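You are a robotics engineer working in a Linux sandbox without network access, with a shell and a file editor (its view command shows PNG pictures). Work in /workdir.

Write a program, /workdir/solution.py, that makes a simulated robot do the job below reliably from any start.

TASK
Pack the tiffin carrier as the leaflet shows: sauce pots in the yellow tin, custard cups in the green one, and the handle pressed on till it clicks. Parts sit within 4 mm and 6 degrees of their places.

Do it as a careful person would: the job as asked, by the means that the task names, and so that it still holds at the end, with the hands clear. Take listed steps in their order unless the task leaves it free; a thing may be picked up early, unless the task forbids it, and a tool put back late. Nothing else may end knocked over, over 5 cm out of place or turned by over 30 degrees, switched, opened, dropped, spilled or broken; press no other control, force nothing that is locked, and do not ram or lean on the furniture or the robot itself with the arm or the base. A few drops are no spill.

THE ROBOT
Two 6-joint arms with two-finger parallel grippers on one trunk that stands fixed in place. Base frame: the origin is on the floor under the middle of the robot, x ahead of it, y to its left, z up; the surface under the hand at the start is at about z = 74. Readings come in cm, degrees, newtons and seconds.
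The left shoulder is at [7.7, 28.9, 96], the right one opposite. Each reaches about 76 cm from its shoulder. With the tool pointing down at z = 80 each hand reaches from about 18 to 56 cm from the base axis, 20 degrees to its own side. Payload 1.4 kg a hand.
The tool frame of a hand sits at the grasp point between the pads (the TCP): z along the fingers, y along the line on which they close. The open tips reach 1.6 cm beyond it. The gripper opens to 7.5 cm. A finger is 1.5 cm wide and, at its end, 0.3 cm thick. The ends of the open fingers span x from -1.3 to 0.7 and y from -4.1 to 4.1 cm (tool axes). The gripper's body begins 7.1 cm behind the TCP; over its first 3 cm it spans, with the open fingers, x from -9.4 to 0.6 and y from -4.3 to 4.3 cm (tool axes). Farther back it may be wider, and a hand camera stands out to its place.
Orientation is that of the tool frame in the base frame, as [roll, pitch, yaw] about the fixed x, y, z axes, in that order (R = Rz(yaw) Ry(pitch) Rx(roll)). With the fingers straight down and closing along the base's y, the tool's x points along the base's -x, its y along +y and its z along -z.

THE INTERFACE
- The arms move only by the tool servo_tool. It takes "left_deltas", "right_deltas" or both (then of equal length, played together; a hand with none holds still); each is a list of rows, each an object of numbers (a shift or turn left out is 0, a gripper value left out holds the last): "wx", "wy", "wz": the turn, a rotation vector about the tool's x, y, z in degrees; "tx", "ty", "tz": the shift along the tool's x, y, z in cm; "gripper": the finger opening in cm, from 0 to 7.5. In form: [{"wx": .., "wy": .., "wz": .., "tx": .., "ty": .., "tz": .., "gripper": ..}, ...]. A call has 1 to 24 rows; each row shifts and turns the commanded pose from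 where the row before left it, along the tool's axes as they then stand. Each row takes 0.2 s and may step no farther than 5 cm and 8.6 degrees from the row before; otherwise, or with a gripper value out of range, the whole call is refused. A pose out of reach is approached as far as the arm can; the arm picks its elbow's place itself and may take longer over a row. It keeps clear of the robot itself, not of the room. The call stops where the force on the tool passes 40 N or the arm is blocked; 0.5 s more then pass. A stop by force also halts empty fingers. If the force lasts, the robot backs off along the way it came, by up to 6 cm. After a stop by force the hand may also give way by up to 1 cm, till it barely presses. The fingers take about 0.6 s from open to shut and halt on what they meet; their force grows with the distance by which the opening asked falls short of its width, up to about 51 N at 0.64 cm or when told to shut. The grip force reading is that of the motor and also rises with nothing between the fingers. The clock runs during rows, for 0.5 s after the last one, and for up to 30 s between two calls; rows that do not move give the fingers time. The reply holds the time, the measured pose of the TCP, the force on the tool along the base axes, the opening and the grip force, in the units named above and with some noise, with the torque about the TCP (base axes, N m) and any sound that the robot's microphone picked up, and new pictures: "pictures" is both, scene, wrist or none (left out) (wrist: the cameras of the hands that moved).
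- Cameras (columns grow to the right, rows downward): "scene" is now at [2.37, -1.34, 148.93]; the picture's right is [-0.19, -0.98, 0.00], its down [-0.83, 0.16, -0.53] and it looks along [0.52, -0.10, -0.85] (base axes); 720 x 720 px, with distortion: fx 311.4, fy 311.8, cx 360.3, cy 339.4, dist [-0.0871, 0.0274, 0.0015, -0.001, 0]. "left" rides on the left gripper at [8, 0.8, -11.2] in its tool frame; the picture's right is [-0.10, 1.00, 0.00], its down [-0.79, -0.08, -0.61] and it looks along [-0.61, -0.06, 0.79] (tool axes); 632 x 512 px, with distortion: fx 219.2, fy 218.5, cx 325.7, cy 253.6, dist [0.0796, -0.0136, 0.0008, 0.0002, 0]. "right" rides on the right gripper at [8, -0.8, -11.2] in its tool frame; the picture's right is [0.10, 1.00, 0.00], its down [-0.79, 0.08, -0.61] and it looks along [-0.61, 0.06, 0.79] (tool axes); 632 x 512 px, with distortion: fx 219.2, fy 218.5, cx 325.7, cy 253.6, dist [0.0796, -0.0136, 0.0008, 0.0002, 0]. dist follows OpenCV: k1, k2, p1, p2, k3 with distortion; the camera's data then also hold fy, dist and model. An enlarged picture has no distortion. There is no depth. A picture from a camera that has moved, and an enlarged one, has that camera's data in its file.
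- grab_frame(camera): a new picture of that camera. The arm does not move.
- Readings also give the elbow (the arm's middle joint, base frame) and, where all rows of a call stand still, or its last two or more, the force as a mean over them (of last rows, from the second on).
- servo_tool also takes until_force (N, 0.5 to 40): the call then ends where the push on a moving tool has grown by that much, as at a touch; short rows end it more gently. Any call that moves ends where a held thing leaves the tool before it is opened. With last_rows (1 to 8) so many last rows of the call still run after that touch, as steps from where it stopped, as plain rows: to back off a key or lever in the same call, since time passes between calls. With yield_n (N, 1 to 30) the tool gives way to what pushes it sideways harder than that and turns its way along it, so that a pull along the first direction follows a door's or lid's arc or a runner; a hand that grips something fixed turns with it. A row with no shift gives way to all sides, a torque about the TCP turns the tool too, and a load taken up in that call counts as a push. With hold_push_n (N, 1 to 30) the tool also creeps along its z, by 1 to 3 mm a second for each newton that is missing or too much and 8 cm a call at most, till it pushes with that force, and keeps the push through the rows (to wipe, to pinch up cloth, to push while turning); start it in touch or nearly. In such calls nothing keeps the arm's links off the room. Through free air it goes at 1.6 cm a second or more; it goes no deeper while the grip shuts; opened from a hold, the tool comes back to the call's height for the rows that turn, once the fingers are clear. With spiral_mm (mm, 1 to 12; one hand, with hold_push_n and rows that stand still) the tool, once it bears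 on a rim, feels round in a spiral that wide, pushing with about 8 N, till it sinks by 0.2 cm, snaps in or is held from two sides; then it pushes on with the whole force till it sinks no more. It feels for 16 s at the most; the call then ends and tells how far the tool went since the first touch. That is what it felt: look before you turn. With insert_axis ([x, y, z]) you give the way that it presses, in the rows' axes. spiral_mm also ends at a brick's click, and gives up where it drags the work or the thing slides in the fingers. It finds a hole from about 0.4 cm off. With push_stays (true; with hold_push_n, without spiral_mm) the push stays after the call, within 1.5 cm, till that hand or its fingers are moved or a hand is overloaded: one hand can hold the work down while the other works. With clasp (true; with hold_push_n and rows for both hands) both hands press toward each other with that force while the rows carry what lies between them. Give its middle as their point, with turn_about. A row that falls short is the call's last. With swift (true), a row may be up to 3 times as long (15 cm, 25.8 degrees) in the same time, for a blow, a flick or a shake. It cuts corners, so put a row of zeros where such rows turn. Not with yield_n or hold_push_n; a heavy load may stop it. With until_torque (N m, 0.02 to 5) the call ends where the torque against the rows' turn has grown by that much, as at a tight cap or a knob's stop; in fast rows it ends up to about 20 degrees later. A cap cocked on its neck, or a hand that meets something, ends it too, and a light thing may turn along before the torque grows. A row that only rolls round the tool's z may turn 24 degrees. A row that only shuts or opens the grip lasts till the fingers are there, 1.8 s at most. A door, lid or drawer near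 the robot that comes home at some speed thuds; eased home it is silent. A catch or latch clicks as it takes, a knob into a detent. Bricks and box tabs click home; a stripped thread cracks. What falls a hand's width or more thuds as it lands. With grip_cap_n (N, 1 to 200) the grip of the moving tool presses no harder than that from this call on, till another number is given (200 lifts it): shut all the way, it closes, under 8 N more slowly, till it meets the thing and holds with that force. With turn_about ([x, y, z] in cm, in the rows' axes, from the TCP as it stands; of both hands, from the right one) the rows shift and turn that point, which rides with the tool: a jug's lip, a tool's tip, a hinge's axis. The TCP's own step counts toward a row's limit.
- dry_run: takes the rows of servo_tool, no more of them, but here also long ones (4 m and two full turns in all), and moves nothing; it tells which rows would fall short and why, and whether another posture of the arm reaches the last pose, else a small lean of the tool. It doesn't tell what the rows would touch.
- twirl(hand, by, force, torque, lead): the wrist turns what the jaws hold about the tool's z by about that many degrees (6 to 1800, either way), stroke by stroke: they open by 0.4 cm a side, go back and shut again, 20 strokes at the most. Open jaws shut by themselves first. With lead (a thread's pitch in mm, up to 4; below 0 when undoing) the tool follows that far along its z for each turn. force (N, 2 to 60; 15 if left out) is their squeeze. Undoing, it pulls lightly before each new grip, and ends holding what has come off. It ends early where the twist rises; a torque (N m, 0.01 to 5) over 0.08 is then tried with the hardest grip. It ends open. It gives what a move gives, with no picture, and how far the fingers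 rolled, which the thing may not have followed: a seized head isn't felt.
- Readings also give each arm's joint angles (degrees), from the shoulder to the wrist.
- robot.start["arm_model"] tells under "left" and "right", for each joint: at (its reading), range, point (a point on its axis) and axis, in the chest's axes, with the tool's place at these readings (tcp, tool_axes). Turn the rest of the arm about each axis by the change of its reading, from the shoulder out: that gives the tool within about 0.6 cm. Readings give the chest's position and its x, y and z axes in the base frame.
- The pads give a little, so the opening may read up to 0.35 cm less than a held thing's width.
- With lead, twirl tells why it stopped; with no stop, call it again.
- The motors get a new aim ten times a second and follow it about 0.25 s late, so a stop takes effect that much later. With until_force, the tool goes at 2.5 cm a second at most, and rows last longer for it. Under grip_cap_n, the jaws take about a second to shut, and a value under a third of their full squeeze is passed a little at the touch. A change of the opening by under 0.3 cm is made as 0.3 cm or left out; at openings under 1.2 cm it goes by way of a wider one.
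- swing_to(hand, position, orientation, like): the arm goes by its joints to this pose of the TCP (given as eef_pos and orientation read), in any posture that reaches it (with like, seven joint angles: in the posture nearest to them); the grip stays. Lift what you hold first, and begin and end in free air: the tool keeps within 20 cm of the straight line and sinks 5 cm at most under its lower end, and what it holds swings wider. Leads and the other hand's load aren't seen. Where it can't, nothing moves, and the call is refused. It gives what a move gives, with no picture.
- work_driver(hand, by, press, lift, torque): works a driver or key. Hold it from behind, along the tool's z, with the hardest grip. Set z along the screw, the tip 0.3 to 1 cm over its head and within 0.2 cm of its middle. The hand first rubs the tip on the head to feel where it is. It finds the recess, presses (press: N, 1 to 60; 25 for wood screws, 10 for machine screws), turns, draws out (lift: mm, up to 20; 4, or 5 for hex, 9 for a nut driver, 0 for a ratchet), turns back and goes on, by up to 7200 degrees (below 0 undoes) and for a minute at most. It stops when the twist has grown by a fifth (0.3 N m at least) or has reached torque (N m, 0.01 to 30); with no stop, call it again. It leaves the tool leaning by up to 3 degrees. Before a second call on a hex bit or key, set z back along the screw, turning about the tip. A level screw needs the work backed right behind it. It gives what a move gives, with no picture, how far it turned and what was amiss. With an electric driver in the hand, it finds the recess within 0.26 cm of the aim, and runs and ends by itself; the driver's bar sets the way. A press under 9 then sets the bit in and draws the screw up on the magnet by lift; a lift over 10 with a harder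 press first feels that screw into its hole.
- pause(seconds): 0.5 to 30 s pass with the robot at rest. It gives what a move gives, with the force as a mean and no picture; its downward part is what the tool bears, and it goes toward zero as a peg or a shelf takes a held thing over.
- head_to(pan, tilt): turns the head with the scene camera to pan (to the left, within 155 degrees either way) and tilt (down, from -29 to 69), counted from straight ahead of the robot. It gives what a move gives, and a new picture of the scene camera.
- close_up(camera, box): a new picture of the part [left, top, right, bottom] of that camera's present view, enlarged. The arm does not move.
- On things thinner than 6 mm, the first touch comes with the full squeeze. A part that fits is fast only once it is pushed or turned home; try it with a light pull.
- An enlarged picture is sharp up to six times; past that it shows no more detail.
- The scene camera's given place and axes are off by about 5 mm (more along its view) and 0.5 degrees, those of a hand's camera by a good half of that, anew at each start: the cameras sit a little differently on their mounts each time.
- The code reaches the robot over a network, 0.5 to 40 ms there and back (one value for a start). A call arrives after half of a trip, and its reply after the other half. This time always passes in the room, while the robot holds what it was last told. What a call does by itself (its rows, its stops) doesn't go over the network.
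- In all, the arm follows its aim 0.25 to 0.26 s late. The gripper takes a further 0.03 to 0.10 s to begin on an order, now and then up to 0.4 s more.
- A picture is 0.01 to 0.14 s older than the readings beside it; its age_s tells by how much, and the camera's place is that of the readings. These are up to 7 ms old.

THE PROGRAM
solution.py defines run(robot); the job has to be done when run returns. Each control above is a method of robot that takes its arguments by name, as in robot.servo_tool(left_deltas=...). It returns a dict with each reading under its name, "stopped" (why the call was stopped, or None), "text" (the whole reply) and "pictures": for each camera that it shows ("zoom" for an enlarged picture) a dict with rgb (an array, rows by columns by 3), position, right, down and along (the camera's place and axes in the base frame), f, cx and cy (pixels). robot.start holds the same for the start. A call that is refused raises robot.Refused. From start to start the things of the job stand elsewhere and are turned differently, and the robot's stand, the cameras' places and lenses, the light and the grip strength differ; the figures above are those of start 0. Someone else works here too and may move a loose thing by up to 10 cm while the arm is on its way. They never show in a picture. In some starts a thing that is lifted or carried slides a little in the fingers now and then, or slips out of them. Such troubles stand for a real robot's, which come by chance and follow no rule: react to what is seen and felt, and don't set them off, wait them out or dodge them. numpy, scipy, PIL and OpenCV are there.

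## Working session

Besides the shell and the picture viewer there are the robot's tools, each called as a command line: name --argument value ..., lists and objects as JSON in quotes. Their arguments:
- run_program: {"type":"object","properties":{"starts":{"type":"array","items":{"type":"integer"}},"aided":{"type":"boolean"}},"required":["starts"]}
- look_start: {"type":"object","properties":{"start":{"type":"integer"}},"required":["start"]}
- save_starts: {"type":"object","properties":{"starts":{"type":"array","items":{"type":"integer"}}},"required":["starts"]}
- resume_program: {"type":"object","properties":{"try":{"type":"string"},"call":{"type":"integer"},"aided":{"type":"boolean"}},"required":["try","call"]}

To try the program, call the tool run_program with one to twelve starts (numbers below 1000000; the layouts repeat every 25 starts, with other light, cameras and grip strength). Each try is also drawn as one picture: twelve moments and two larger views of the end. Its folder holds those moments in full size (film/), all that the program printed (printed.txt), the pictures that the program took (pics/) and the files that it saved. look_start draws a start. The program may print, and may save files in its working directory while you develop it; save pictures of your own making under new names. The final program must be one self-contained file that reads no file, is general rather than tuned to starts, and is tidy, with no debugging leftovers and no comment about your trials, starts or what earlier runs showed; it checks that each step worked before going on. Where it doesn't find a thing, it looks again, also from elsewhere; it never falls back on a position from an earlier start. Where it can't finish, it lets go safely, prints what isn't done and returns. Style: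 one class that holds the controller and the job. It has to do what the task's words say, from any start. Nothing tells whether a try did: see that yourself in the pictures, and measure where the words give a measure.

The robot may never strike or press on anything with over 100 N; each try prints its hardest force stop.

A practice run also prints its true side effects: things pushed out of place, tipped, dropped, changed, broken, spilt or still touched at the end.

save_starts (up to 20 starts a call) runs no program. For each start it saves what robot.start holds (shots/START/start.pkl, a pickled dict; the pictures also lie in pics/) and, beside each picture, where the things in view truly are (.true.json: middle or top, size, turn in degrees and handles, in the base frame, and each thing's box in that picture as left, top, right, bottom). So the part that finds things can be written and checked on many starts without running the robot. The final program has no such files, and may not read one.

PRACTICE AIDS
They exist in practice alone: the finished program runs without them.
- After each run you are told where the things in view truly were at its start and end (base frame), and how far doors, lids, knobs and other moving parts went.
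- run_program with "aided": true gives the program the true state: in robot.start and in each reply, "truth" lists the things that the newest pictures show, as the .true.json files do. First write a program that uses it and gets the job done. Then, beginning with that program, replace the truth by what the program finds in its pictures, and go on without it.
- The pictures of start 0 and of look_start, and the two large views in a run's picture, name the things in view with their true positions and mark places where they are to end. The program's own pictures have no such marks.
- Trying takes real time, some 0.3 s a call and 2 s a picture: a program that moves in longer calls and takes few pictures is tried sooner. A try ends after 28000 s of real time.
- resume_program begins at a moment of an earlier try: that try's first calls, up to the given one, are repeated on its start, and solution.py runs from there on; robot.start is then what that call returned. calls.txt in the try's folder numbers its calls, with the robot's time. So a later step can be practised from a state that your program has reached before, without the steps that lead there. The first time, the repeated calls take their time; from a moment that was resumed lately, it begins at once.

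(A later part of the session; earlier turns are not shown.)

```bash
cd /workdir; cat src/3_matching.py src/5_seeing.py
```

```text
# ---------------------------------------------------------------- matching models with pictures

def picture_pose(picture):
    return pose(np.c_[picture["right"], picture["down"], picture["along"]], picture["position"])


def pixels(picture, points):
    """Where points, given in the camera's frame, show in the picture."""
    depth = np.maximum(points[..., 2], 0.1)
    x, y = points[..., 0] / depth, points[..., 1] / depth
    if picture.get("dist") is not None:
        k1, k2, p1, p2, k3 = picture["dist"]
        r2 = x * x + y * y
        gain = 1 + r2 * (k1 + r2 * (k2 + r2 * k3))
        x, y = x * gain + 2 * p1 * x * y + p2 * (r2 + 2 * x * x), y * gain + p1 * (r2 + 2 * y * y) + 2 * p2 * x * y
    return np.stack([picture["f"] * x + picture["cx"], picture.get("fy", picture["f"]) * y + picture["cy"]], -1)


def sample(image, uv):
    uv = uv.astype(np.float32)
    return cv2.remap(image, uv[..., 0], uv[..., 1], cv2.INTER_LINEAR, borderMode=cv2.BORDER_REPLICATE)


def view_of(picture, camera):
    """An undistorted picture, smoothed for finding edges, with its camera's pose in the world."""
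    image = cv2.GaussianBlur(picture["rgb"].astype(np.float32), (0, 0), 0.9)
    return {"image": image, "camera": camera, "f": picture["f"], "cx": picture["cx"], "cy": picture["cy"]}


def stitch(pictures):
    """One picture made of close-ups that were taken from the same camera pose."""
    f = pictures[0]["f"]
    lows = np.array([-np.array([p["cx"], p["cy"]]) * f / p["f"] for p in pictures])
    highs = lows + [(np.array(p["rgb"].shape[1::-1]) - 1) * f / p["f"] for p in pictures]
    size = (highs.max(0) - lows.min(0)).astype(int)
    rgb = None
    for picture, low in zip(pictures, lows - lows.min(0)):
        warp = np.c_[np.eye(2) * f / picture["f"], low]
        border = cv2.BORDER_REPLICATE if rgb is None else cv2.BORDER_TRANSPARENT
        rgb = cv2.warpAffine(picture["rgb"], warp, tuple(size), dst=rgb, borderMode=border)
    return {"rgb": rgb, "f": f, "cx": -lows[:, 0].min(), "cy": -lows[:, 1].min()}


def hidden(points, eye, model):
    """Which points a model hides from the eye, both given in the model's frame; a camera's own housing hides none."""
    out = np.zeros(len(points), bool)
    way, far = unit(eye - points), norm(eye - points, axis=1)
    for index, planes in enumerate(model["solids"]):
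        if (planes[:, :3] @ eye + planes[:, 3]).max() < 1.5:
            continue
        rate = way @ planes[:, :3].T
        crossing = -(points @ planes[:, :3].T + planes[:, 3] + 0.03) / np.where(abs(rate) < 1e-9, 1e-9, rate)
        leave = np.where(rate >= 0, crossing, np.inf)
        enter = np.maximum(np.where(rate < 0, crossing, -np.inf).max(1), 0)
        hit = np.minimum(leave.min(1), far) - enter > 0.05
        if index in model["bowls"]:
            hit &= (enter > 0) | (planes[leave.argmin(1), 2] < 0.99)
        out |= hit
    return out


def in_sight(view, points, blockers):
    """Which world points lie inside the picture and behind none of the blockers, pairs of model and pose."""
    seen = apply(inv(view["camera"]), points)
    uv = pixels(view, seen)
    ok = (seen[:, 2] > 1) & (uv > 3).all(1) & (uv < np.array(view["image"].shape[1::-1]) - 4).all(1)
    eye = view["camera"][:3, 3]
    rays = unit(points - eye)
    for model, place in blockers:
        near = ok & (norm(np.cross(rays, apply(place, model["centre"]) - eye), axis=1) < model["size"] + 0.5)
        if near.any():
            back = inv(place)
            ok[near] = ~hidden(apply(back, points[near]), apply(back, eye), model)
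    return ok


def outline(view, model, place, blockers=()):
    """The model's edge samples that show in the view: world points, pixels, normals in the picture, contrasts."""
    edges = model["edges"]
    tangents, radii = edges[:, 3:6], edges[:, 6:7]
    to_eye = apply(inv(place), view["camera"][:3, 3]) - edges[:, :3]
    across = to_eye - tangents * (to_eye * tangents).sum(1, keepdims=True)
    share = np.clip(radii / norm(across, axis=1, keepdims=True), 0, 1)
    across = unit(across)
    points = apply(place, edges[:, :3] + radii * (share * across + np.sqrt(1 - share ** 2) * np.cross(tangents, across)))
    ok = edges[:, 8] * (np.cross(tangents, Z) * to_eye).sum(1) >= 0
    ok[ok] = in_sight(view, points[ok], [(model, place), *blockers])
    points, to_camera = points[ok], inv(view["camera"])
    uv = pixels(view, apply(to_camera, points))
    ahead = pixels(view, apply(to_camera, points + 0.01 * tangents[ok] @ place[:3, :3].T))
    return points, uv, unit(ahead - uv + 1e-9)[:, ::-1] * [-1, 1], edges[ok, 7]


def edge_strength(gradient, contrast):
    return np.where(contrast != 0, np.maximum(contrast * gradient.mean(-1), 0), np.sqrt((gradient ** 2).mean(-1)))


def nearest_edges(view, uv, normals, contrasts, reach):
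    """For each sample, the offset along its normal to the likeliest edge within reach pixels, and a weight."""
    offsets = np.arange(-reach - 2, reach + 3)
    rays = uv[:, None] + offsets[:, None] * normals[:, None]
    sideways = normals[:, None, ::-1] * [1.5, -1.5]
    profile = sum(sample(view["image"], rays + s * sideways) for s in (-1, 0, 1)) / 3
    strength = edge_strength((profile[:, 2:] - profile[:, :-2]) / 2, contrasts[:, None])
    before, peak, after = strength[:, :-2], strength[:, 1:-1], strength[:, 2:]
    weight = np.where((peak >= before) & (peak > after) & (peak > 2), peak / (peak + 8), 0)
    best = np.arange(len(uv)), (weight * np.exp(-(offsets[2:-2] / reach) ** 2)).argmax(1)
    fraction = 0.5 * (before - after)[best] / np.minimum((before - 2 * peak + after)[best], -1e-6)
    return offsets[2:-2][best[1]] + np.clip(fraction, -0.5, 0.5), weight[best]


def slide(view, model, place, radius, blockers=()):
    """Slides the model across the view, by up to radius, to where its outline meets the most edges."""
    _, uv, normals, contrasts = outline(view, model, place, blockers)
    ray = apply(inv(view["camera"]) @ place, model["centre"])
    reach = radius * view["f"] / ray[2]
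    step = max(2, round(reach / 22))
    steps = np.arange(-round(reach / step), round(reach / step) + 1) * step
    if step not in view:
        view[step] = np.gradient(cv2.GaussianBlur(view["image"], (0, 0), 0.6 * step), axis=(0, 1))
    down, right = view[step]
    score = np.zeros((len(steps), len(steps)))
    for (u, v), normal, contrast in zip(np.round(uv).astype(int), normals, contrasts):
        window = np.ix_(np.clip(v + steps, 0, down.shape[0] - 1), np.clip(u + steps, 0, down.shape[1] - 1))
        strength = edge_strength(normal[0] * right[window] + normal[1] * down[window], contrast)
        score += strength / (strength + 10 / step)
    row, column = np.unravel_index(score.argmax(), score.shape)
    moved = np.array([steps[column], steps[row], 0]) * ray[2] / view["f"]
    return shift(view["camera"][:3, :3] @ moved) @ place


def fit(view, model, guess, spread, blockers=(), reaches=(10, 7, 5, 3, 3), start=None):
    """Fits the model's edges to the view, near a guess whose six errors have the given spread.

    Returns the pose, the share of edge samples that were met and the information that the view holds on the pose.
    """
    place = guess if start is None else start
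    prior = np.diag(1 / np.array(spread, float) ** 2)
    for reach in reaches:
        points, uv, normals, contrasts = outline(view, model, place, blockers)
        if len(points) < 20:
            return guess, 0.0, np.zeros((6, 6))
        offsets, weights = nearest_edges(view, uv, normals, contrasts, reach)
        seen = apply(inv(view["camera"]), points)
        slope = np.c_[normals, -(normals * seen[:, :2]).sum(1) / seen[:, 2]] * view["f"] / seen[:, 2:]
        slope = slope @ view["camera"][:3, :3].T
        jacobian = np.c_[slope, np.radians(np.cross(points - apply(place, model["centre"]), slope))]
        pull, step = prior @ change(place, guess, model["centre"]), np.zeros(6)
        for scale in (reach / 2, reach / 4, reach / 5):
            trust = weights / (1 + ((offsets - jacobian @ step) / scale) ** 2) ** 2 / (reach / 3) ** 2
            information = jacobian.T @ (trust[:, None] * jacobian)
            step = np.linalg.solve(information + prior, jacobian.T @ (trust * offsets) + pull)
        place = changed(place, step, model["centre"])
    return place, np.mean((abs(offsets - jacobian @ step) < 1.2) & (weights > 0.2)), information


def agreement(view, model, place, blockers=()):
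    """How well the model's edges lie on edges of the view, from 0 to 1, without any fitting."""
    _, uv, normals, contrasts = outline(view, model, place, blockers)
    if len(uv) < 20:
        return 0.0
    offsets, weights = nearest_edges(view, uv, normals, contrasts, 4)
    return np.mean(weights * np.exp(-(offsets / 3) ** 2))


def peaks(score, apart, count):
    """Rows and columns of the highest maxima of a score that lie apart from each other."""
    score = score.copy()
    for _ in range(count):
        row, column = np.unravel_index(score.argmax(), score.shape)
        yield row, column
        cv2.circle(score, (int(column), int(row)), int(apart), float(score.min()), -1)


def circle_score(image, radius):
    """For each pixel, how much of a circle of this radius around it lies on edges."""
    down, across = np.gradient(cv2.GaussianBlur(image, (0, 0), 1.0), axis=(0, 1))
    score = np.zeros(image.shape[:2], np.float32)
    for angle in np.linspace(0, np.pi, 18, endpoint=False):
        c, s = math.cos(angle), math.sin(angle)
        strength = np.sqrt(((c * down + s * across) ** 2).mean(-1))
        for sign in (-1, 1):
            score += np.roll(strength / (strength + 6), (round(sign * radius * c), round(sign * radius * s)), (0, 1))
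    return score


    # ------------------------------------------------------------ looking

    def close_up(self, camera, box):
        return self.robot.close_up(camera=camera, box=[int(edge) for edge in box])["pictures"]["zoom"]

    def camera_pose(self, camera):
        if camera in SIDE:
            return self.tool(camera) @ self.arms[camera]["mount"]
        return self.levelling @ picture_pose(self.lenses["scene"])

    def view(self, camera, points, margin):
        """A close-up that shows these world points and a margin around them."""
        lens, place = self.lenses[camera], self.camera_pose(camera)
        seen = apply(inv(place), points)
        size = np.array(lens["rgb"].shape[1::-1])
        uv = np.clip(pixels(lens, np.c_[np.clip(seen[:, :2] / seen[:, 2:], -1.4, 1.4), np.ones(len(seen))]), 0, size)
        span = uv.max(0) - uv.min(0) + 2 * margin * lens["f"] / np.median(seen[:, 2])
        half = size * np.clip((span / size).max(), 1 / 4 if camera in SIDE else 1 / 6, 0.95) / 2
        middle = np.clip((uv.min(0) + uv.max(0)) / 2, half, size - half)
        return view_of(self.close_up(camera, np.r_[middle - half, middle + half]), place)

    def table_view(self):
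        """The whole table as the scene camera sees it."""
        corners = [[x, y, self.table + z] for x, z in ((19, 0), (74, 8), (55, 22)) for y in (-68, -10, 52)]
        uv = pixels(self.lenses["scene"], apply(inv(self.camera_pose("scene")), np.array(corners)))
        size = self.lenses["scene"]["rgb"].shape[1]
        low, high = np.maximum(uv.min(0), 0), np.minimum(uv.max(0), size - 1)
        side = int(high[1] - low[1])
        lefts = np.linspace(low[0], high[0] - side, math.ceil((high[0] - low[0]) / side))
        pictures = [self.close_up("scene", [left, low[1], left + side, low[1] + side]) for left in lefts]
        return view_of(stitch(pictures), self.camera_pose("scene"))

    def blockers(self, name):
        """Whatever may hide the named thing."""
        found = [(self.body(hand, self.reply[hand + "_opening"]), self.tool(hand)) for hand in SIDE]
        found += [(self.shapes["link"], link) for hand in SIDE for link in link_poses(hand, self.read_joints(hand))]
        found += [(self.model(other), place) for other, place in self.standing(name)]
        if self.held and self.held["name"] != name:
            found.append((self.model(self.held["name"]), self.held_pose()))
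        return found

    def held_pose(self):
        return self.tool(self.held["hand"]) @ self.held["hold"]

    def match(self, view, name, guess, spread, radius):
        """The best fit of a thing within a radius of a guess: pose, quality and information."""
        model, blockers = self.model(name), self.blockers(name)
        middle = apply(guess, model["centre"])
        ray = unit(middle - view["camera"][:3, 3])
        scale = view["f"] / norm(middle - view["camera"][:3, 3])
        wide = int(np.clip(0.5 * radius * scale, 7, 22))
        reaches = [reach for reach in (22, 15, 10, 7) if reach <= wide] + [5, 3, 3]
        best = fit(view, model, guess, spread, blockers, reaches)
        for depth in (0, -0.5 * radius, 0.5 * radius):
            if best[1] > 0.8:
                break
            start = slide(view, model, shift(depth * ray) @ guess, radius, blockers)
            best = max(best, fit(view, model, guess, spread, blockers, reaches, start), key=lambda found: found[1])
        return best

    def calibrate_camera(self, hand):
        """Finds how a hand's camera sits on its mount, from the outline of the fingers."""
        arm = self.arms[hand]
        for opening in (4.0, 6.0, 2.5):
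            self.set_opening(hand, opening)
            fingers = finger_outline(self.reply[hand + "_opening"])
            view = view_of(self.close_up(hand, [205, 175, 445, 369]), arm["mount"])
            start = slide(view, fingers, np.eye(4), 0.8)
            place, quality, _ = fit(view, fingers, np.eye(4), [0.3] * 3 + [0.2] * 3, start=start)
            if quality > 0.5:
                arm["mount"] = inv(place) @ arm["mount"]
                return

    def learn(self, hand, miss, information, point):
        """Updates a hand's joint errors from how far off it was seen to be at a world point (a Kalman step)."""
        arm, q = self.arms[hand], self.read_joints(hand)
        if arm["seen at"] is not None:
            moved = norm(q - arm["seen at"])
            drift = min(moved, 0.15) + min(0.012 * moved, 0.8)
            arm["covariance"] = arm["covariance"] + np.diag([drift] * 6 + [drift / 6] * 3) ** 2
        arm["seen at"] = q
        jacobian = np.c_[self.jacobian(hand, apply(inv(self.tool(hand)), point)), np.eye(6, 3)]
        floor = np.diag([0.04] * 3 + [0.3] * 3) ** 2
        information = np.linalg.solve(np.eye(6) + information / 6 @ floor, information / 6)
        arm["covariance"] = inv(inv(arm["covariance"]) + jacobian.T @ information @ jacobian)
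        arm["error"] = arm["error"] + arm["covariance"] @ jacobian.T @ information @ miss

    def sight(self, hand, name, radius, view=None):
        """Finds a standing thing with a hand's camera and learns from it where the hand truly is."""
        model, place = self.model(name), self.places[name]
        view = view or self.view(hand, apply(place, model["cloud"]), radius)
        seen, quality, information = self.match(view, name, place, [radius] * 3 + [2 * radius] * 3, radius)
        miss = change(seen, place, model["centre"])
        if quality < 0.55 or norm(miss[:3]) > 1.5 * radius:
            return False
        self.learn(hand, miss, information, apply(place, model["centre"]))
        return True

    def check_hold(self):
        """Measures how the held part lies in the fingers, and returns the picture."""
        hand, name = self.held["hand"], self.held["name"]
        view = self.view(hand, apply(self.held_pose(), self.model(name)["cloud"]), 2.0)
        seen, quality, _ = self.match(view, name, self.held_pose(), [0.7] * 3 + [5] * 3, 1.2)
        if quality < 0.6:
            wider = self.match(view, name, self.held_pose(), [1.5] * 3 + [12] * 3, 2.5)
            seen, quality = max((seen, quality), wider[:2], key=lambda found: found[1])
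        if quality < 0.45:
            raise RuntimeError(f"the {name} does not lie in the fingers as it should")
        self.held["hold"] = inv(self.tool(hand)) @ seen
        return view

    def sight_held(self, view):
        """Finds the held part in a scene view and learns from it where the hand truly is."""
        name, expected = self.held["name"], self.held_pose()
        centre = self.model(name)["centre"]
        seen, quality, information = self.match(view, name, expected, [0.7] * 3 + [2] * 3, 1.2)
        if quality > 0.55:
            self.learn(self.held["hand"], change(expected, seen, centre), information, apply(expected, centre))
        return quality > 0.55

    # ------------------------------------------------------------ surveying the table

    def on_plane(self, view, point, height):
        """Where the ray from the view's camera through a point meets a height above the table."""
        eye = view["camera"][:3, 3]
        return eye + (point - eye) * (self.table + height - eye[2]) / (point[..., 2:] - eye[2])

    def top_view(self, view):
        """The view laid out on the table's plane, with each pixel's colour against the table's."""
        grid = np.stack(np.meshgrid(np.arange(16, 82, 0.15), np.arange(-80, 62, 0.15), [self.table],
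                                    indexing="ij"), -1)[:, :, 0]
        uv = pixels(view, apply(inv(view["camera"]), grid))
        shown = ((uv > 0) & (uv < view["image"].shape[1::-1])).all(-1)
        image = sample(view["image"], uv)
        middle = shown & (abs(grid[..., 0] - 46) < 16) & (abs(grid[..., 1] + 5) < 50)
        wood = np.median(image[middle if middle.any() else shown], axis=0)
        return {"grid": grid, "image": image, "wood": wood, "tint": self.tint(image, wood), "shown": shown}

    @staticmethod
    def tint(rgb, wood):
        """Red over green, green over blue and brightness, as logarithms and against the table's."""
        ratio = np.log((rgb + 8) / (wood + 8))
        return np.stack([ratio[..., 0] - ratio[..., 1], ratio[..., 1] - ratio[..., 2], ratio.mean(-1)], -1)

    def unexplained(self, view, top):
        """The pixels of a top view that show none of the known things."""
        free = top["shown"].astype(np.uint8)
        for name, place in self.standing("peg board"):
            for piece in self.model(name)["pieces"]:
                cells = (self.on_plane(view, apply(place, piece), 0) - top["grid"][0, 0])[:, 1::-1] / 0.15
                hull = cv2.convexHull(np.round(cells).astype(np.int32))
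                cv2.fillConvexPoly(free, hull, 0)
                cv2.polylines(free, [hull], True, 0, 7)
        return free > 0

    def looks_like(self, view, top, name, place):
        """Whether the colour of a round thing at a pose is that of the named one."""
        if name == "frame" and self.packed:
            return True
        if name in TINS:
            swatch = hoops(5.52, (2, 3, 4))
        else:
            swatch = hoops(*{"frame": (4, [0.56]), "lid": (4, [1.0]), "pot": (1.3, [2.9]), "cup": (1.3, [2.7])}[KIND[name]])
        points = apply(place, swatch)
        points = points[in_sight(view, points, [(self.model(name), place)] + self.blockers(name))]
        if len(points) < 5:
            return False
        rgb = sample(view["image"], pixels(view, apply(inv(view["camera"]), points))[None])[0]
        red, yellow, bright = np.median(self.tint(rgb, top["wood"]), axis=0)
        if name in TINS:
            return name == ("yellow tin" if yellow > 0.27 and red > -0.3 else "green tin" if yellow > -0.12 else "blue tin")
        return red > 0.15 if KIND[name] == "pot" else red < -0.1 and bright > 0.2

    def resting_fit(self, view, name, guess, reaches=(10, 7, 5, 3, 3)):
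        guess, spread = shift([*guess[:2, 3], self.table]) @ turn(Z, yaw(guess)), [1, 1, 0.05, 0.1, 0.1, 10]
        return fit(view, self.model(name), guess, spread, self.blockers(name), reaches)[:2]

    def find_round(self, view, top, names, radius, count):
        """Looks for round things standing on the table, among the circles of a radius in the top view."""
        tops = {"frame": 0.55, "rice tin": 4.9, "tin": 4.9, "lid": 0.87, "pot": 2.9, "cup": 2.7}
        tops["frame"] = max([0.55] + [place[2, 3] + tops[KIND[name]] for name, place in self.packed.items()
                                      if name in (*TINS, "lid")])
        free = cv2.dilate(self.unexplained(view, top).astype(np.uint8), np.ones((15, 15), np.uint8))
        score = circle_score(top["image"], radius / 0.15) * free
        for cell in peaks(score, radius / 0.15, count):
            found = []
            for name in (name for name in names if name not in self.places):
                model, height = self.model(name), tops[KIND[name]]
                guess = shift(self.on_plane(view, top["grid"][cell], height) - Z * height)
                if len(model["turns"]) == 2:
                    guess = max((guess @ turn(Z, angle) for angle in range(0, 180, 4)),
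                                key=lambda place: agreement(view, model, place))
                place, quality = self.resting_fit(view, name, guess)
                if quality > 0.62 and self.looks_like(view, top, name, place):
                    found.append((quality, name, place))
            if found:
                _, name, place = max(found, key=lambda entry: entry[0])
                self.places[name] = place

    @staticmethod
    def templates(evidence, top, strokes, width, angles):
        """The likeliest poses on the table's plane of a figure, drawn in strokes of a width, in the evidence."""
        evidence, scores = cv2.resize(evidence.astype(np.float32), None, fx=0.5, fy=0.5), []
        for angle in angles:
            figure = np.zeros((81, 81), np.float32)
            for stroke in strokes:
                cells = apply(turn(Z, angle), np.c_[stroke, np.zeros(len(stroke))])[:, 1::-1] / 0.3 + 40
                cv2.polylines(figure, [np.round(cells).astype(np.int32)], False, 1, round(width / 0.3))
            figure = cv2.GaussianBlur(figure, (0, 0), 1) - cv2.GaussianBlur(figure, (0, 0), 3 + width)
            scores.append(cv2.filter2D(evidence, -1, figure, borderType=cv2.BORDER_CONSTANT))
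        best = np.argmax(scores, axis=0)
        return [shift(top["grid"][2 * row, 2 * column]) @ turn(Z, angles[best[row, column]])
                for row, column in peaks(np.max(scores, axis=0), 20, 4)]

    def on_table(self, top):
        return (top["grid"][..., :2] > self.table_edge + 0.5).all(-1)

    def find_handle(self, view, top):
        """Looks for the handle by its bright metal, lying on its side or standing."""
        pale, bright = (cv2.morphologyEx(channel, cv2.MORPH_TOPHAT, np.ones((15, 15), np.uint8))
                        for channel in (-top["tint"][..., 0], top["tint"][..., 2]))
        metal = np.clip(pale - 0.05, 0, 0.2) * np.clip(bright - 0.1, 0, 0.5) * (top["tint"][..., 0] < -0.1)
        metal *= self.unexplained(view, top) & self.on_table(top) & ~self.wide_pale(view, top)
        strokes = [[(-7.7, 0), (7.7, 0)]] + [[(6.8 * s, 0), (6.8 * s, 1.3)] for s in (-1, 1)]
        strokes += [[(5.7 * s, 0), (5.7 * s, -2.8), (4.3 * s, -3.3)] for s in (-1, 1)]
        model, blockers, best = self.model("handle"), self.blockers("handle"), (None, 0.5)
        for spot in self.templates(metal, top, strokes, 0.6, range(0, 360, 5)):
            for flip, roll, height in ((0, 90, 1.0), (0, 90, 1.8), (180, 90, 1.4), (0, 0, 2.0)):
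                bar = pose(spot[:3, :3], self.on_plane(view, spot[:3, 3], height + 0.4) - 0.4 * Z)
                guess = bar @ turn(Z, flip) @ turn(X, roll) @ shift(-1.5 * Z)
                found = fit(view, model, guess, [1, 1, 0.5, 5, 5, 8], blockers, start=slide(view, model, guess, 1.2, blockers))
                best = max(best, found[:2], key=lambda entry: entry[1])
        if best[0] is not None:
            self.places["handle"] = self.lying_fit(view, best[0])[0]

    def lying_fit(self, view, guess):
        """Fits the handle, which may lean on other things but cannot reach below the table."""
        model = self.model("handle")
        place, quality, _ = fit(view, model, guess, [1, 1, 0.3, 5, 5, 8], self.blockers("handle"))
        points = apply(place, model["cloud"])
        lowest = points[points[:, 2].argmin()]
        return shift(self.on_plane(view, lowest, max(lowest[2] - self.table, 0)) - lowest) @ place, quality

    def find_board(self, view, top):
        """Looks for the peg board, which is yellower and lighter than the table."""
        evidence = np.clip(top["tint"][..., 1] + 0.4 * top["tint"][..., 2], -0.1, 0.4) * (top["tint"][..., 0] > -0.15)
        evidence *= self.unexplained(view, top) & self.on_table(top)
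        found = [self.resting_fit(view, "peg board", pose(spot[:3, :3], self.on_plane(view, spot[:3, 3], 1) - Z))
                 for spot in self.templates(evidence, top, [[(-6.5, 0), (6.5, 0)]], 4.5, range(0, 180, 5))]
        place, quality = max(found, key=lambda entry: entry[1])
        if quality > 0.62:
            self.places["peg board"] = place

    def wide_pale(self, view, top):
        """The pixels of wide pale surfaces that are none of the parts: the leaflet, the floor and the walls."""
        pale = (top["tint"][..., 0] < -0.15) & (top["tint"][..., 2] > 0.35) & self.unexplained(view, top)
        pale = cv2.morphologyEx(pale.astype(np.uint8), cv2.MORPH_CLOSE, np.ones((5, 5), np.uint8))
        _, labels, stats, _ = cv2.connectedComponentsWithStats(pale)
        return cv2.dilate(((stats[labels, cv2.CC_STAT_AREA] > 2500) & (labels > 0)).astype(np.uint8), np.ones((5, 5))) > 0

    def find_room(self, view, top):
        """Finds the table's near and right edges, and the foot of the leaflet that stands behind the parts."""
        xs, ys = top["grid"][:, 0, 0], top["grid"][0, :, 1]
        inside = np.min([place[:2, 3] - 2 for _, place in self.standing()] + [[33, -52]], axis=0)
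        profiles = np.median(top["tint"][:, abs(ys + 10) < 55], axis=1), np.median(top["tint"][xs > 32], axis=0)
        for axis, (along, tint) in enumerate(zip((xs[:-6], ys[:-6]), profiles)):
            step = abs(tint[:-6] - tint[6:]) @ [2, 2, 1]
            self.table_edge[axis] = along[(step > 0.25) & (along < inside[axis])].max(initial=along[0])
        pale = self.wide_pale(view, top) & (top["grid"][..., 0] > 55) & self.on_table(top)
        feet = np.array([top["grid"][pale[:, column].argmax(), column] for column in range(0, pale.shape[1], 7)
                         if pale[:, column].any()]).reshape(-1, 3)
        self.backdrop = np.vstack([feet + [0.3 * z, 0, z] for z in np.arange(0, 26, 1.5)])

    def level(self):
        """Takes the tilt out of the scene camera's pose and finds the table's height, from the standing parts."""
        found = []
        for name in ("frame", *TINS):
            if name in self.places:
                view = self.view("scene", apply(self.places[name], self.model(name)["cloud"]), 1.0)
                place, quality, _ = self.match(view, name, self.places[name], [1.5] * 3 + [1] * 3, 1.0)
                if quality > 0.7:
                    found.append(place)
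        if len(found) > 1:
            up = unit(np.median([place[:3, 2] for place in found], axis=0))
            eye = self.camera_pose("scene")[:3, 3]
            self.levelling = shift(eye) @ turn(np.cross(up, Z), math.degrees(1)) @ shift(-eye)
            self.table = np.median([(self.levelling @ place)[2, 3] for place in found])

    def detect(self, view):
        """Looks in a view for the things whose places are not known."""
        top = self.top_view(view)
        for kinds, radius, count in ((("frame", "rice tin", "tin", "lid"), 5.53, 7), (("pot", "cup"), 2.16, 12)):
            names = [name for name in self.missing() if KIND[name] in kinds]
            if names:
                self.find_round(view, top, names, radius, count)
        if not len(self.backdrop):
            self.find_room(view, top)
        if "handle" in self.missing():
            self.find_handle(view, top)
        if "peg board" in self.missing():
            self.find_board(view, top)

    def missing(self):
        return [name for name in KIND if name not in self.places and name not in self.packed]
```

```bash
cd /workdir; cat src/4_motion.py src/6_planning.py
```

```text
def body_of(pieces):
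    """A hand, with what it holds, as convex pieces for measuring gaps and for hiding things."""
    solids = [solid(piece) for piece in pieces]
    corners = np.vstack(pieces)
    centre = (corners.min(0) + corners.max(0)) / 2
    return {"solids": solids, "bowls": (), "planes": np.vstack(solids), "corners": corners, "centre": centre,
            "firsts": np.cumsum([0] + [len(planes) for planes in solids[:-1]]),
            "size": norm(corners - centre, axis=1).max(), "low": corners.min(0) - 3, "high": corners.max(0) + 3}


def gap(body, tool, cloud):
    """The gap between a body at a tool pose and a cloud of points, up to 3."""
    points = (cloud - tool[:3, 3]) @ tool[:3, :3]
    points = points[((points > body["low"]) & (points < body["high"])).all(1)]
    if not len(points):
        return 3.0
    heights = body["planes"][:, :3] @ points.T + body["planes"][:, 3:]
    return min(3.0, np.maximum.reduceat(heights, body["firsts"]).min())


class TiffinPacker:
    """The arms' controller and the job. A step that goes wrong raises RuntimeError and is then tried anew."""

    def __init__(self, robot):
        self.robot = robot
        self.reply = robot.start
        self.lenses = dict(robot.start["pictures"])
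        self.shapes = {"frame": frame_shape(), "rice tin": tin_shape(False), "tin": tin_shape(True),
                       "pot": pot_shape(), "cup": cup_shape(), "lid": lid_shape(), "handle": handle_shape(),
                       "board": board_shape(), "covered tin": tin_shape(False, True),
                       "link": body_of([drum(4.3, -3, FOREARM + 3)])}
        self.bodies = {}
        self.arms = {}
        for hand in SIDE:
            read = self.read_joints(hand)
            self.arms[hand] = {
                "aim": read, "way": np.ones(6), "friction": np.ones(6), "opening": 7.5,
                "mount": inv(forward(hand, read)) @ picture_pose(self.lenses[hand]),
                "error": np.zeros(9), "covariance": np.diag([2.0] * 3 + [3.0] * 3 + [0.7] * 3) ** 2, "seen at": None}
        self.levelling = np.eye(4)
        self.table = 74.0
        self.table_edge = np.array([30.0, -62.0])
        self.backdrop = np.zeros((0, 3))
        self.places = {}
        self.packed = {}
        self.held = None
        self.attempts = []
        self.daring = 0.0
        self.sounds = ""

    # ------------------------------------------------------------ moving the arms

    def read_joints(self, hand):
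        rotation = Rotation.from_euler("xyz", self.reply[hand + "_orientation"], degrees=True).as_matrix()
        q = backward(hand, pose(rotation, self.reply[hand + "_eef_pos"]))
        return np.delete(self.reply[hand + "_joint angles"], 2) if q is None else q

    def tool(self, hand, q=None):
        """Where the tool truly is at these joint readings, or at the present ones."""
        error = self.arms[hand]["error"]
        return shift(error[6:]) @ forward(hand, (self.read_joints(hand) if q is None else q) + error[:6])

    def joints(self, hand, tool):
        """The joint readings that put the tool truly at a pose; None where the arm cannot."""
        error = self.arms[hand]["error"]
        q = backward(hand, shift(-error[6:]) @ tool)
        if q is None:
            return None
        q -= error[:6]
        return q if ((q > JOINT_MIN) & (q < JOINT_MAX)).all() else None

    def jacobian(self, hand, point, q=None):
        """How a point of the tool shifts, and how the tool turns, for a degree of each joint."""
        q = self.read_joints(hand) if q is None else q
        return np.column_stack([change(self.tool(hand, q), self.tool(hand, q + step), point) for step in np.eye(6)])

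    def servo(self, hand, rows, **options):
        self.reply = self.robot.servo_tool(**{hand + "_deltas": rows}, **options)
        self.sounds += self.reply.get("heard", "")
        trouble = self.reply["stopped"] or self.reply.get(hand + " hand out of reach, approached as far as the arm can")
        if trouble:
            self.arms[hand]["aim"] = self.read_joints(hand)
            if "left the tool" in trouble:
                self.held = None
            raise RuntimeError(f"the {hand} arm was stopped: {trouble}")

    def aim(self, hand, aims):
        """Sends the arm's aim through these joint angles, in rows of an allowed length."""
        arm, todo, rows = self.arms[hand], [*aims, aims[-1]], []
        last = arm["aim"]
        while todo:
            step = change(np.eye(4), inv(forward(hand, last)) @ forward(hand, todo[0]))
            if norm(step[:3]) > 4.5 or norm(step[3:]) > 8:
                todo.insert(0, (last + todo[0]) / 2)
                continue
            rows.append(dict(zip(("tx", "ty", "tz", "wx", "wy", "wz"), step.tolist())))
            last = todo.pop(0)
            if len(rows) == 24 or not todo:
                self.servo(hand, rows)
                arm["aim"], rows = last, []

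    def follow(self, hand, path):
        """Takes the joint readings along a path, leading each joint by what its friction holds back."""
        arm, aims = self.arms[hand], []
        reached = self.read_joints(hand)
        lead = np.clip(arm["aim"] - reached, -8, 8)
        for target in path:
            turning = (target - reached) * arm["way"] < -0.06
            arm["way"] = np.where(turning, -arm["way"], arm["way"])
            lead = lead + turning * arm["way"] * arm["friction"] * dead_band(target)
            reached = np.where((target - reached) * arm["way"] > 0, target, reached)
            aims.append(np.clip(reached + lead, JOINT_MIN - [5, 5, 10, 0, 5, 0], JOINT_MAX))
        self.aim(hand, aims)

    def line(self, hand, start, end, step=1.0):
        """The joint path along a straight line between two tool poses; None where it leaves the arm's reach."""
        whole = change(start, end)
        count = max(1, math.ceil(max(norm(whole[:3]), norm(whole[3:]) / 3) / step))
        path = [self.joints(hand, changed(start, whole * k / count)) for k in range(1, count + 1)]
        return None if any(q is None for q in path) else path

    def go_straight(self, hand, end, step=1.0):
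        path = self.line(hand, self.tool(hand), end, step)
        if path is None:
            raise RuntimeError(f"the {hand} arm cannot reach its aim")
        self.follow(hand, path)

    def nudge(self, hand, rest, jacobian):
        """Makes a small correction with those joints whose sticking spoils it least, and learns their friction."""
        arm, before = self.arms[hand], self.read_joints(hand)
        steps = [np.linalg.pinv(jacobian * used) @ rest for used in itertools.product((0, 1), repeat=6)]

        def spoilt(step):
            slip = STICK_SLIP * (abs(step) > 1e-6) * np.where(step * arm["way"] < 0, 1.6, 1) + 0.1 * abs(step)
            return norm(rest - jacobian @ step) ** 2 + norm(jacobian * slip) ** 2

        step, way = min(steps[1:], key=spoilt), arm["way"]
        self.follow(hand, [before + step])
        short = (before + step - self.read_joints(hand)) * arm["way"] * (way != arm["way"])
        arm["friction"] = np.clip(arm["friction"] + 0.6 * short / dead_band(before), 0.4, 1.6)

    def settle(self, hand, end, tolerance):
        """Corrects the tool's pose until it, or the part it holds, is within the tolerance."""
        point = apply(self.held["hold"], self.model(self.held["name"])["centre"]) if self.held else np.zeros(3)
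        weights = np.array([1, 1, 0.7, 0.05, 0.05, 0.1])
        for _ in range(6):
            rest = weights * change(self.tool(hand), end, point)
            if norm(rest) < tolerance:
                break
            if norm(rest) > 1:
                self.go_straight(hand, end, 1.5)
            else:
                self.nudge(hand, rest, weights[:, None] * self.jacobian(hand, point))

    def set_opening(self, hand, opening):
        self.arms[hand]["opening"] = opening
        if abs(self.reply[hand + "_opening"] - opening) > 0.15:
            self.servo(hand, [{"gripper": opening}] * 2, grip_cap_n=200)

    # ------------------------------------------------------------ finding a clear way

    def model(self, name):
        return self.shapes[KIND[name]]

    def book(self, name, place):
        """Makes a part one with the frame, at a pose against it; None takes it out again."""
        self.packed = {key: value for key, value in {**self.packed, name: place}.items() if value is not None}
        self.places.pop(name, None)
        self.daring = 0.0
        top = max([0] + [SEATS[key] for key in self.packed if key in SEATS])
        parts = [(self.model(key), value) if value[2, 3] > top - 0.5 or key == "lid"
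                 else (self.shapes["covered tin"], value)
                 for key, value in self.packed.items() if key in SEATS or value[2, 3] > top]
        self.shapes["frame"] = assembly([(frame_shape(), np.eye(4))] + parts)

    def standing(self, *but):
        """Name and pose of every known thing that is not in a hand; what is packed counts as part of the frame."""
        return [(name, place) for name, place in self.places.items() if name not in but]

    def cloud(self, *but):
        return np.vstack([self.backdrop] + [apply(place, self.model(name)["cloud"])
                                            for name, place in self.standing(*but)])

    def body(self, hand, opening):
        key = hand, round(opening, 1)
        if key not in self.bodies:
            self.bodies[key] = body_of(hand_pieces(*key))
        return self.bodies[key]

    def room_gaps(self, body, tool):
        """A body's gaps to the table and to the wall beside the table."""
        low = apply(tool, body["corners"]).min(0)
        return low[2] - self.table, low[1] - (self.table_edge[1] - 3)

    def own_gap(self, hand, q):
        """A hand's gap, at these joint readings, to the plate that carries the arms and to its own arm's column."""
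        corners = self.body(hand, 4.0)["corners"]
        x, y, z = apply(forward(hand, q), corners[corners[:, 2] > -14]).T
        column = np.hypot(x - shoulder(hand)[0], y - shoulder(hand)[1]) - COLUMN_RADIUS
        return min(np.maximum(x - PLATE_FRONT, z - PLATE_TOP).min(), column.min())

    def sweep(self, hand, start, end):
        """A joint path between two tool poses that keeps a held part upright."""
        a, b = self.joints(hand, start), self.joints(hand, end)
        count = math.ceil(max(norm(start[:3, 3] - end[:3, 3]) / 2, abs(b - a).max() / 5, 1))
        path = []
        for share in (1 - np.cos(np.arange(1, count + 1) * np.pi / count)) / 2:
            q = a + share * (b - a)
            if self.held and self.held["name"] != "handle":
                tool = self.tool(hand, q)
                up = unit((1 - share) * start[2, :3] + share * end[2, :3])
                q = self.joints(hand, changed(tool, np.r_[0, 0, 0, np.degrees(np.cross(tool[:3, :3] @ up, Z))]))
                if q is None:
                    return None
            path.append(q)
        return path

    def raised(self, hand, tool, height):
        """The tool pose raised by a height, and drawn in towards the shoulder where the reach demands it."""
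        inward = unit((shoulder(hand) - tool[:3, 3]) * [1, 1, 0])
        for back in (0, 3, 6, 10, 15) if height else (0,):
            via = shift(height * Z + back * inward) @ tool
            if self.joints(hand, shift(-inward * (height > 0)) @ via) is not None:
                return via
        return None

    def travel(self, hand, end, margin=2.5):
        """Takes the tool to a pose by the way that best keeps the margin: up, across and down."""
        start, cloud = self.tool(hand), self.cloud()
        pieces = hand_pieces(hand, self.arms[hand]["opening"])
        if self.held:
            pieces += [apply(self.held["hold"], piece) for piece in self.model(self.held["name"])["pieces"]]
        body = body_of(pieces)

        def room(tool):
            return min(gap(body, tool, cloud), *self.room_gaps(body, tool))

        tightest = min(room(start), room(end), 1.0) - 0.5

        def leg(path):
            if path is None:
                return math.inf, path
            tools = [self.tool(hand, q) for q in path]
            gaps = np.array([room(tool) for tool in tools])
            if gaps.min() < tightest:
                return math.inf, path
            folded = np.maximum(np.array(path)[:, 2] - 140, 0) / 5
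            cramped = np.maximum([2 - self.own_gap(hand, q) for q in path], 0)
            return 10 * (np.maximum(margin - gaps, 0) ** 3 + cramped ** 3).sum() + (folded ** 2).sum(), path

        ups, downs = [], []
        for height in (0, 4, 8, 13, 19):
            via = self.raised(hand, start, height)
            if via is not None:
                ups.append((height, via, *leg(self.line(hand, start, via, 1.5))))
            via = self.raised(hand, end, height)
            if via is not None:
                downs.append((height, via, *leg(self.line(hand, via, end, 1.5))))
        least, best = math.inf, None
        for (rise, top, up_cost, up), (fall, over, down_cost, down) in itertools.product(ups, downs):
            cost = rise + fall + up_cost + down_cost
            if cost < least:
                across_cost, across = leg(self.sweep(hand, top, over))
                if cost + across_cost < least:
                    least, best = cost + across_cost, up + across + down
        if best is None:
            raise RuntimeError(f"the {hand} arm has no clear way")
        self.follow(hand, best)

    def park(self, hand, swing=0.0):
        """Takes an empty hand out of the scene camera's sight."""
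        q = PARKED + [swing, 0, 0, 0, 0, 0]
        if abs(self.read_joints(hand) - q).max() > 5:
            self.travel(hand, self.tool(hand, q))

    # ------------------------------------------------------------ choosing grasps and places

    def slots(self, name):
        """The poses, against the frame, where a part belongs."""
        if name in SEATS:
            return [shift(Z * SEATS[name])]
        slots = [self.packed[HOLDER[KIND[name]]] @ shift([s * SLOT_X, 0, TIN_FLOOR]) for s in (-1, 1)]
        return [slot for slot in slots if all(norm((slot - other)[:3, 3]) > 1.5 for other in self.packed.values())]

    def stances(self, name, spot):
        """The poses in which a part may be left on a spot of the table; the handle lies on its side."""
        if name == "handle":
            lying = shift(0.9 * Z) @ turn(X, 88) @ shift(-2.9 * Z)
            return [shift(spot) @ turn(Z, angle) @ lying for angle in range(0, 360, 45)]
        return [shift(spot) @ turn(Z, angle) for angle in range(0, 180, 30 if len(self.model(name)["turns"]) == 2 else 180)]

    def at_frame(self, name, place):
        """Whether a part at this pose is on, in or over the frame."""
        return name != "frame" and "frame" in self.places and norm((place - self.places["frame"])[:2, 3]) < 6.5

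    def rise(self, name, place):
        """How far a part has to go straight up from a place before it is free."""
        if not self.at_frame(name, place):
            return 1.5 if name == "frame" else 3.0
        top = ROD_TOP
        if KIND[name] in HOLDER:
            top = max([0] + [self.packed[tin][2, 3] + TIN_RIM for tin in TINS if tin in self.packed])
        return max(1.5, self.table + top + 1.2 - place[2, 3])

    def depth(self, name, place, tool, back):
        """How far a tool has to draw back along a direction before its fingertips are clear of a part."""
        return max(0, (apply(place, self.model(name)["cloud"]) @ back).max() - apply(tool, 1.6 * Z) @ back)

    def strain(self, hand, tool):
        """A cost that grows as a pose takes the arm near its limits."""
        q = self.joints(hand, tool)
        if q is None:
            return math.inf
        slack, room = np.minimum(q - JOINT_MIN, JOINT_MAX - q), self.own_gap(hand, q)
        if slack.min() < 2.5 or room < 0.8:
            return math.inf
        twist = ((q[4] - 90) / 60) ** 2 + (q[5] / 170) ** 2
        return 2 * (np.maximum(1 - slack / [10, 10, 35, 12, 25, 16], 0) ** 2).sum() + twist + max(2.5 - room, 0) ** 2

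    def access(self, hand, name, place, grasp, cloud):
        """How to get at a part at a place with a grasp: cost, the fingers' opening and the direction to draw back."""
        tool, rise = place @ grasp["tool"], self.rise(name, place)
        best, least_gap = {"cost": math.inf}, (-0.1 if self.held or self.at_frame(name, place) else 0.25) - self.daring
        strain = max(self.strain(hand, shift(Z * z) @ tool) for z in (-0.5, 0, rise))
        if strain == math.inf:
            return best
        if self.held:
            strain += abs(self.joints(hand, tool) - self.read_joints(hand))[4:].sum() / 150
        own = apply(place, self.model(name)["cloud"])
        for play, penalty in ((grasp["play"], 0), (grasp["play"] / 2, 5 if self.held else 0.8)):
            body = self.body(hand, grasp["width"] + 2 * play)
            floor, wall = self.room_gaps(body, tool)
            if floor < least_gap - 0.1 or wall < 1 or penalty + strain > best["cost"]:
                break
            lifted = min(gap(body, shift(Z * z) @ tool, cloud) for z in np.linspace(0, rise, 2 + int(rise / 2.5)))
            for back in (Z, -tool[:3, 2]) if lifted > least_gap else ():
                way = [shift(back * d) @ tool for d in np.linspace(0, self.depth(name, place, tool, back) + 2.5, 4)]
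                tight = min(lifted, *(gap(body, step, cloud) for step in way[1:]))
                if tight > least_gap and min(gap(body, step, own) for step in way[:-1]) > min(least_gap, 0.1):
                    cost = (max(strain, self.strain(hand, way[-1])) + 2 * max(1.8 - tight, 0) ** 2
                            + 8 * max(0.5 - tight, 0) + 4 * max(0.5 - floor, 0) + penalty + grasp["cost"] / 2)
                    if cost < best["cost"]:
                        best = {"cost": cost, "place": place, "opening": grasp["width"] + 2 * play, "back": back}
        return best

    def options(self, hand, name, places, grasp_list):
        """For each grasp that works at one of the places, by its index, the best access."""
        found, cloud = {}, self.cloud(name)
        for index, grasp in grasp_list.items():
            best = min((self.access(hand, name, place @ turn(Z, angle), grasp, cloud)
                        for place in places for angle in self.model(name)["turns"]), key=lambda entry: entry["cost"])
            if best["cost"] < math.inf:
                found[index] = best
        return found

    def free_spots(self, name, preference):
        """Points of the table where a part has room, with their costs, the cheapest first."""
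        others = self.cloud(name)
        others = others[others[:, 2] < self.table + 8, :2]
        radius = norm(self.model(name)["cloud"][:, :2], axis=1).max()
        spots = []
        for x, y in itertools.product(np.arange(self.table_edge[0] + radius + 4, 56, 2), np.arange(-46, 30, 2.0)):
            room = norm(others - [x, y], axis=1).min() - radius
            if room > 0.5:
                spots.append((preference(np.array([x, y, self.table])) + max(5 - room, 0) ** 2 / 6, x, y))
        return [(cost, np.array([x, y, self.table])) for cost, x, y in sorted(spots)]

    def plan(self, name, goals):
        """The cheapest way to bring a part to one of the goals: hand, grasp, how it is taken, and where it is left.

        Where no one grasp serves both ends well, the part is first left on a free spot of the table.
        """
        grasp_list = dict(enumerate(grasps(KIND[name])))
        taking = {hand: self.options(hand, name, [self.places[name]], grasp_list) for hand in SIDE}
        leaving = {hand: self.options(hand, name, goals, grasp_list) for hand in SIDE}

        def cheapest(first, second):
            return min(((first[hand][index]["cost"] + second[hand][index]["cost"]
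                         + self.attempts.count((name, hand, index)), hand, index) for hand in SIDE
                        for index in first[hand] if index in second[hand]), default=(math.inf, None, None))

        least, hand, index = cheapest(taking, leaving)
        best = hand, index, goals
        ends = sum(min((way["cost"] for hand in SIDE for way in found[hand].values()), default=math.inf)
                   for found in (taking, leaving))
        if least > ends + REGRASP_COST + 1:
            spots = self.free_spots(name, lambda spot: sum(max(norm((spot - shoulder(hand))[:2]) - 42, 0) ** 2 / 80
                                                           for hand in SIDE if taking[hand] or hand == "right"))
            for spot_cost, place in ((cost, place) for cost, spot in spots[:40:4] for place in self.stances(name, spot)):
                if ends + spot_cost + REGRASP_COST + 0.5 > least:
                    break
                there = {hand: self.options(hand, name, [place], {index: grasp_list[index] for index in grasp_list
                                                                  if index in taking[hand] or index in leaving[hand]})
                         for hand in SIDE}
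                cost, hand, index = cheapest(taking, there)
                cost += cheapest(there, leaving)[0] + spot_cost + REGRASP_COST
                if cost < least:
                    least, best = cost, (hand, index, [place])
        if least == math.inf:
            self.daring = min(self.daring + 0.2, 0.4)
            raise RuntimeError(f"no grasp brings the {name} to its place")
        hand, index, goals = best
        self.attempts.append((name, hand, index))
        return hand, grasp_list[index], taking[hand][index], goals

    def pressing_grasp(self):
        """The hand, grasp and access with which a push down on the resting handle bends the wrist least."""
        place, cloud, found = self.places["handle"], self.cloud("handle"), []
        for hand, roll, tilt, angle in itertools.product(SIDE, range(-15, 16, 5), (0, 8, 15), (0, 180)):
            grasp = handle_grasp(roll, tilt)
            way = self.access(hand, "handle", place @ turn(Z, angle), grasp, cloud)
            if way["cost"] < math.inf:
                levers = self.jacobian(hand, np.zeros(3), self.joints(hand, way["place"] @ grasp["tool"]))[2, 3:]
                found.append((way["cost"] + 20 * norm(levers) + self.attempts.count(("press", hand)), hand, grasp, way))
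        if not found:
            raise RuntimeError("no hand reaches the handle from above")
        _, hand, grasp, way = min(found, key=lambda entry: entry[0])
        self.attempts.append(("press", hand))
        return hand, grasp, way

    def awkwardness(self, frame):
        """How badly a pose of the frame suits the right arm, which wants it at mid reach with the rods abreast."""
        x, y = (frame[:3, 3] - shoulder("right"))[:2]
        azimuth = math.degrees(math.atan2(y, x))
        askew = (yaw(frame) - azimuth) % 180 - 90
        return ((math.hypot(x, y) - 43) / 3.5) ** 2 + (askew / 16) ** 2 + ((azimuth - 28) / 30) ** 2

    def frame_goals(self):
        """Better poses for the frame, the best first; none if it stands well enough."""
        here, others = self.places["frame"], self.cloud("frame")
        body = body_of([drum(5.5, 0, 6)] + [drum(1.1, 0, 6, s * ROD_X) for s in (-1, 1)])
        found = []
        for azimuth, reach, askew in itertools.product(range(-10, 60, 2), np.arange(39, 48, 1.0), (-12, -6, 0, 6, 12)):
            spot = shoulder("right") + apply(turn(Z, azimuth), reach * X)
            place = shift([*spot[:2], self.table]) @ turn(Z, azimuth + 90 + askew)
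            room = gap(body, place, others)
            if room > 1.2 and spot[0] > self.table_edge[0] + 8:
                found.append((self.awkwardness(place) + (3 - room) ** 2 + norm((place - here)[:2, 3]) / 12, place))
        found.sort(key=lambda entry: entry[0])
        return [place for cost, place in found[:60:6] if cost + 1.0 < self.awkwardness(here)]
```

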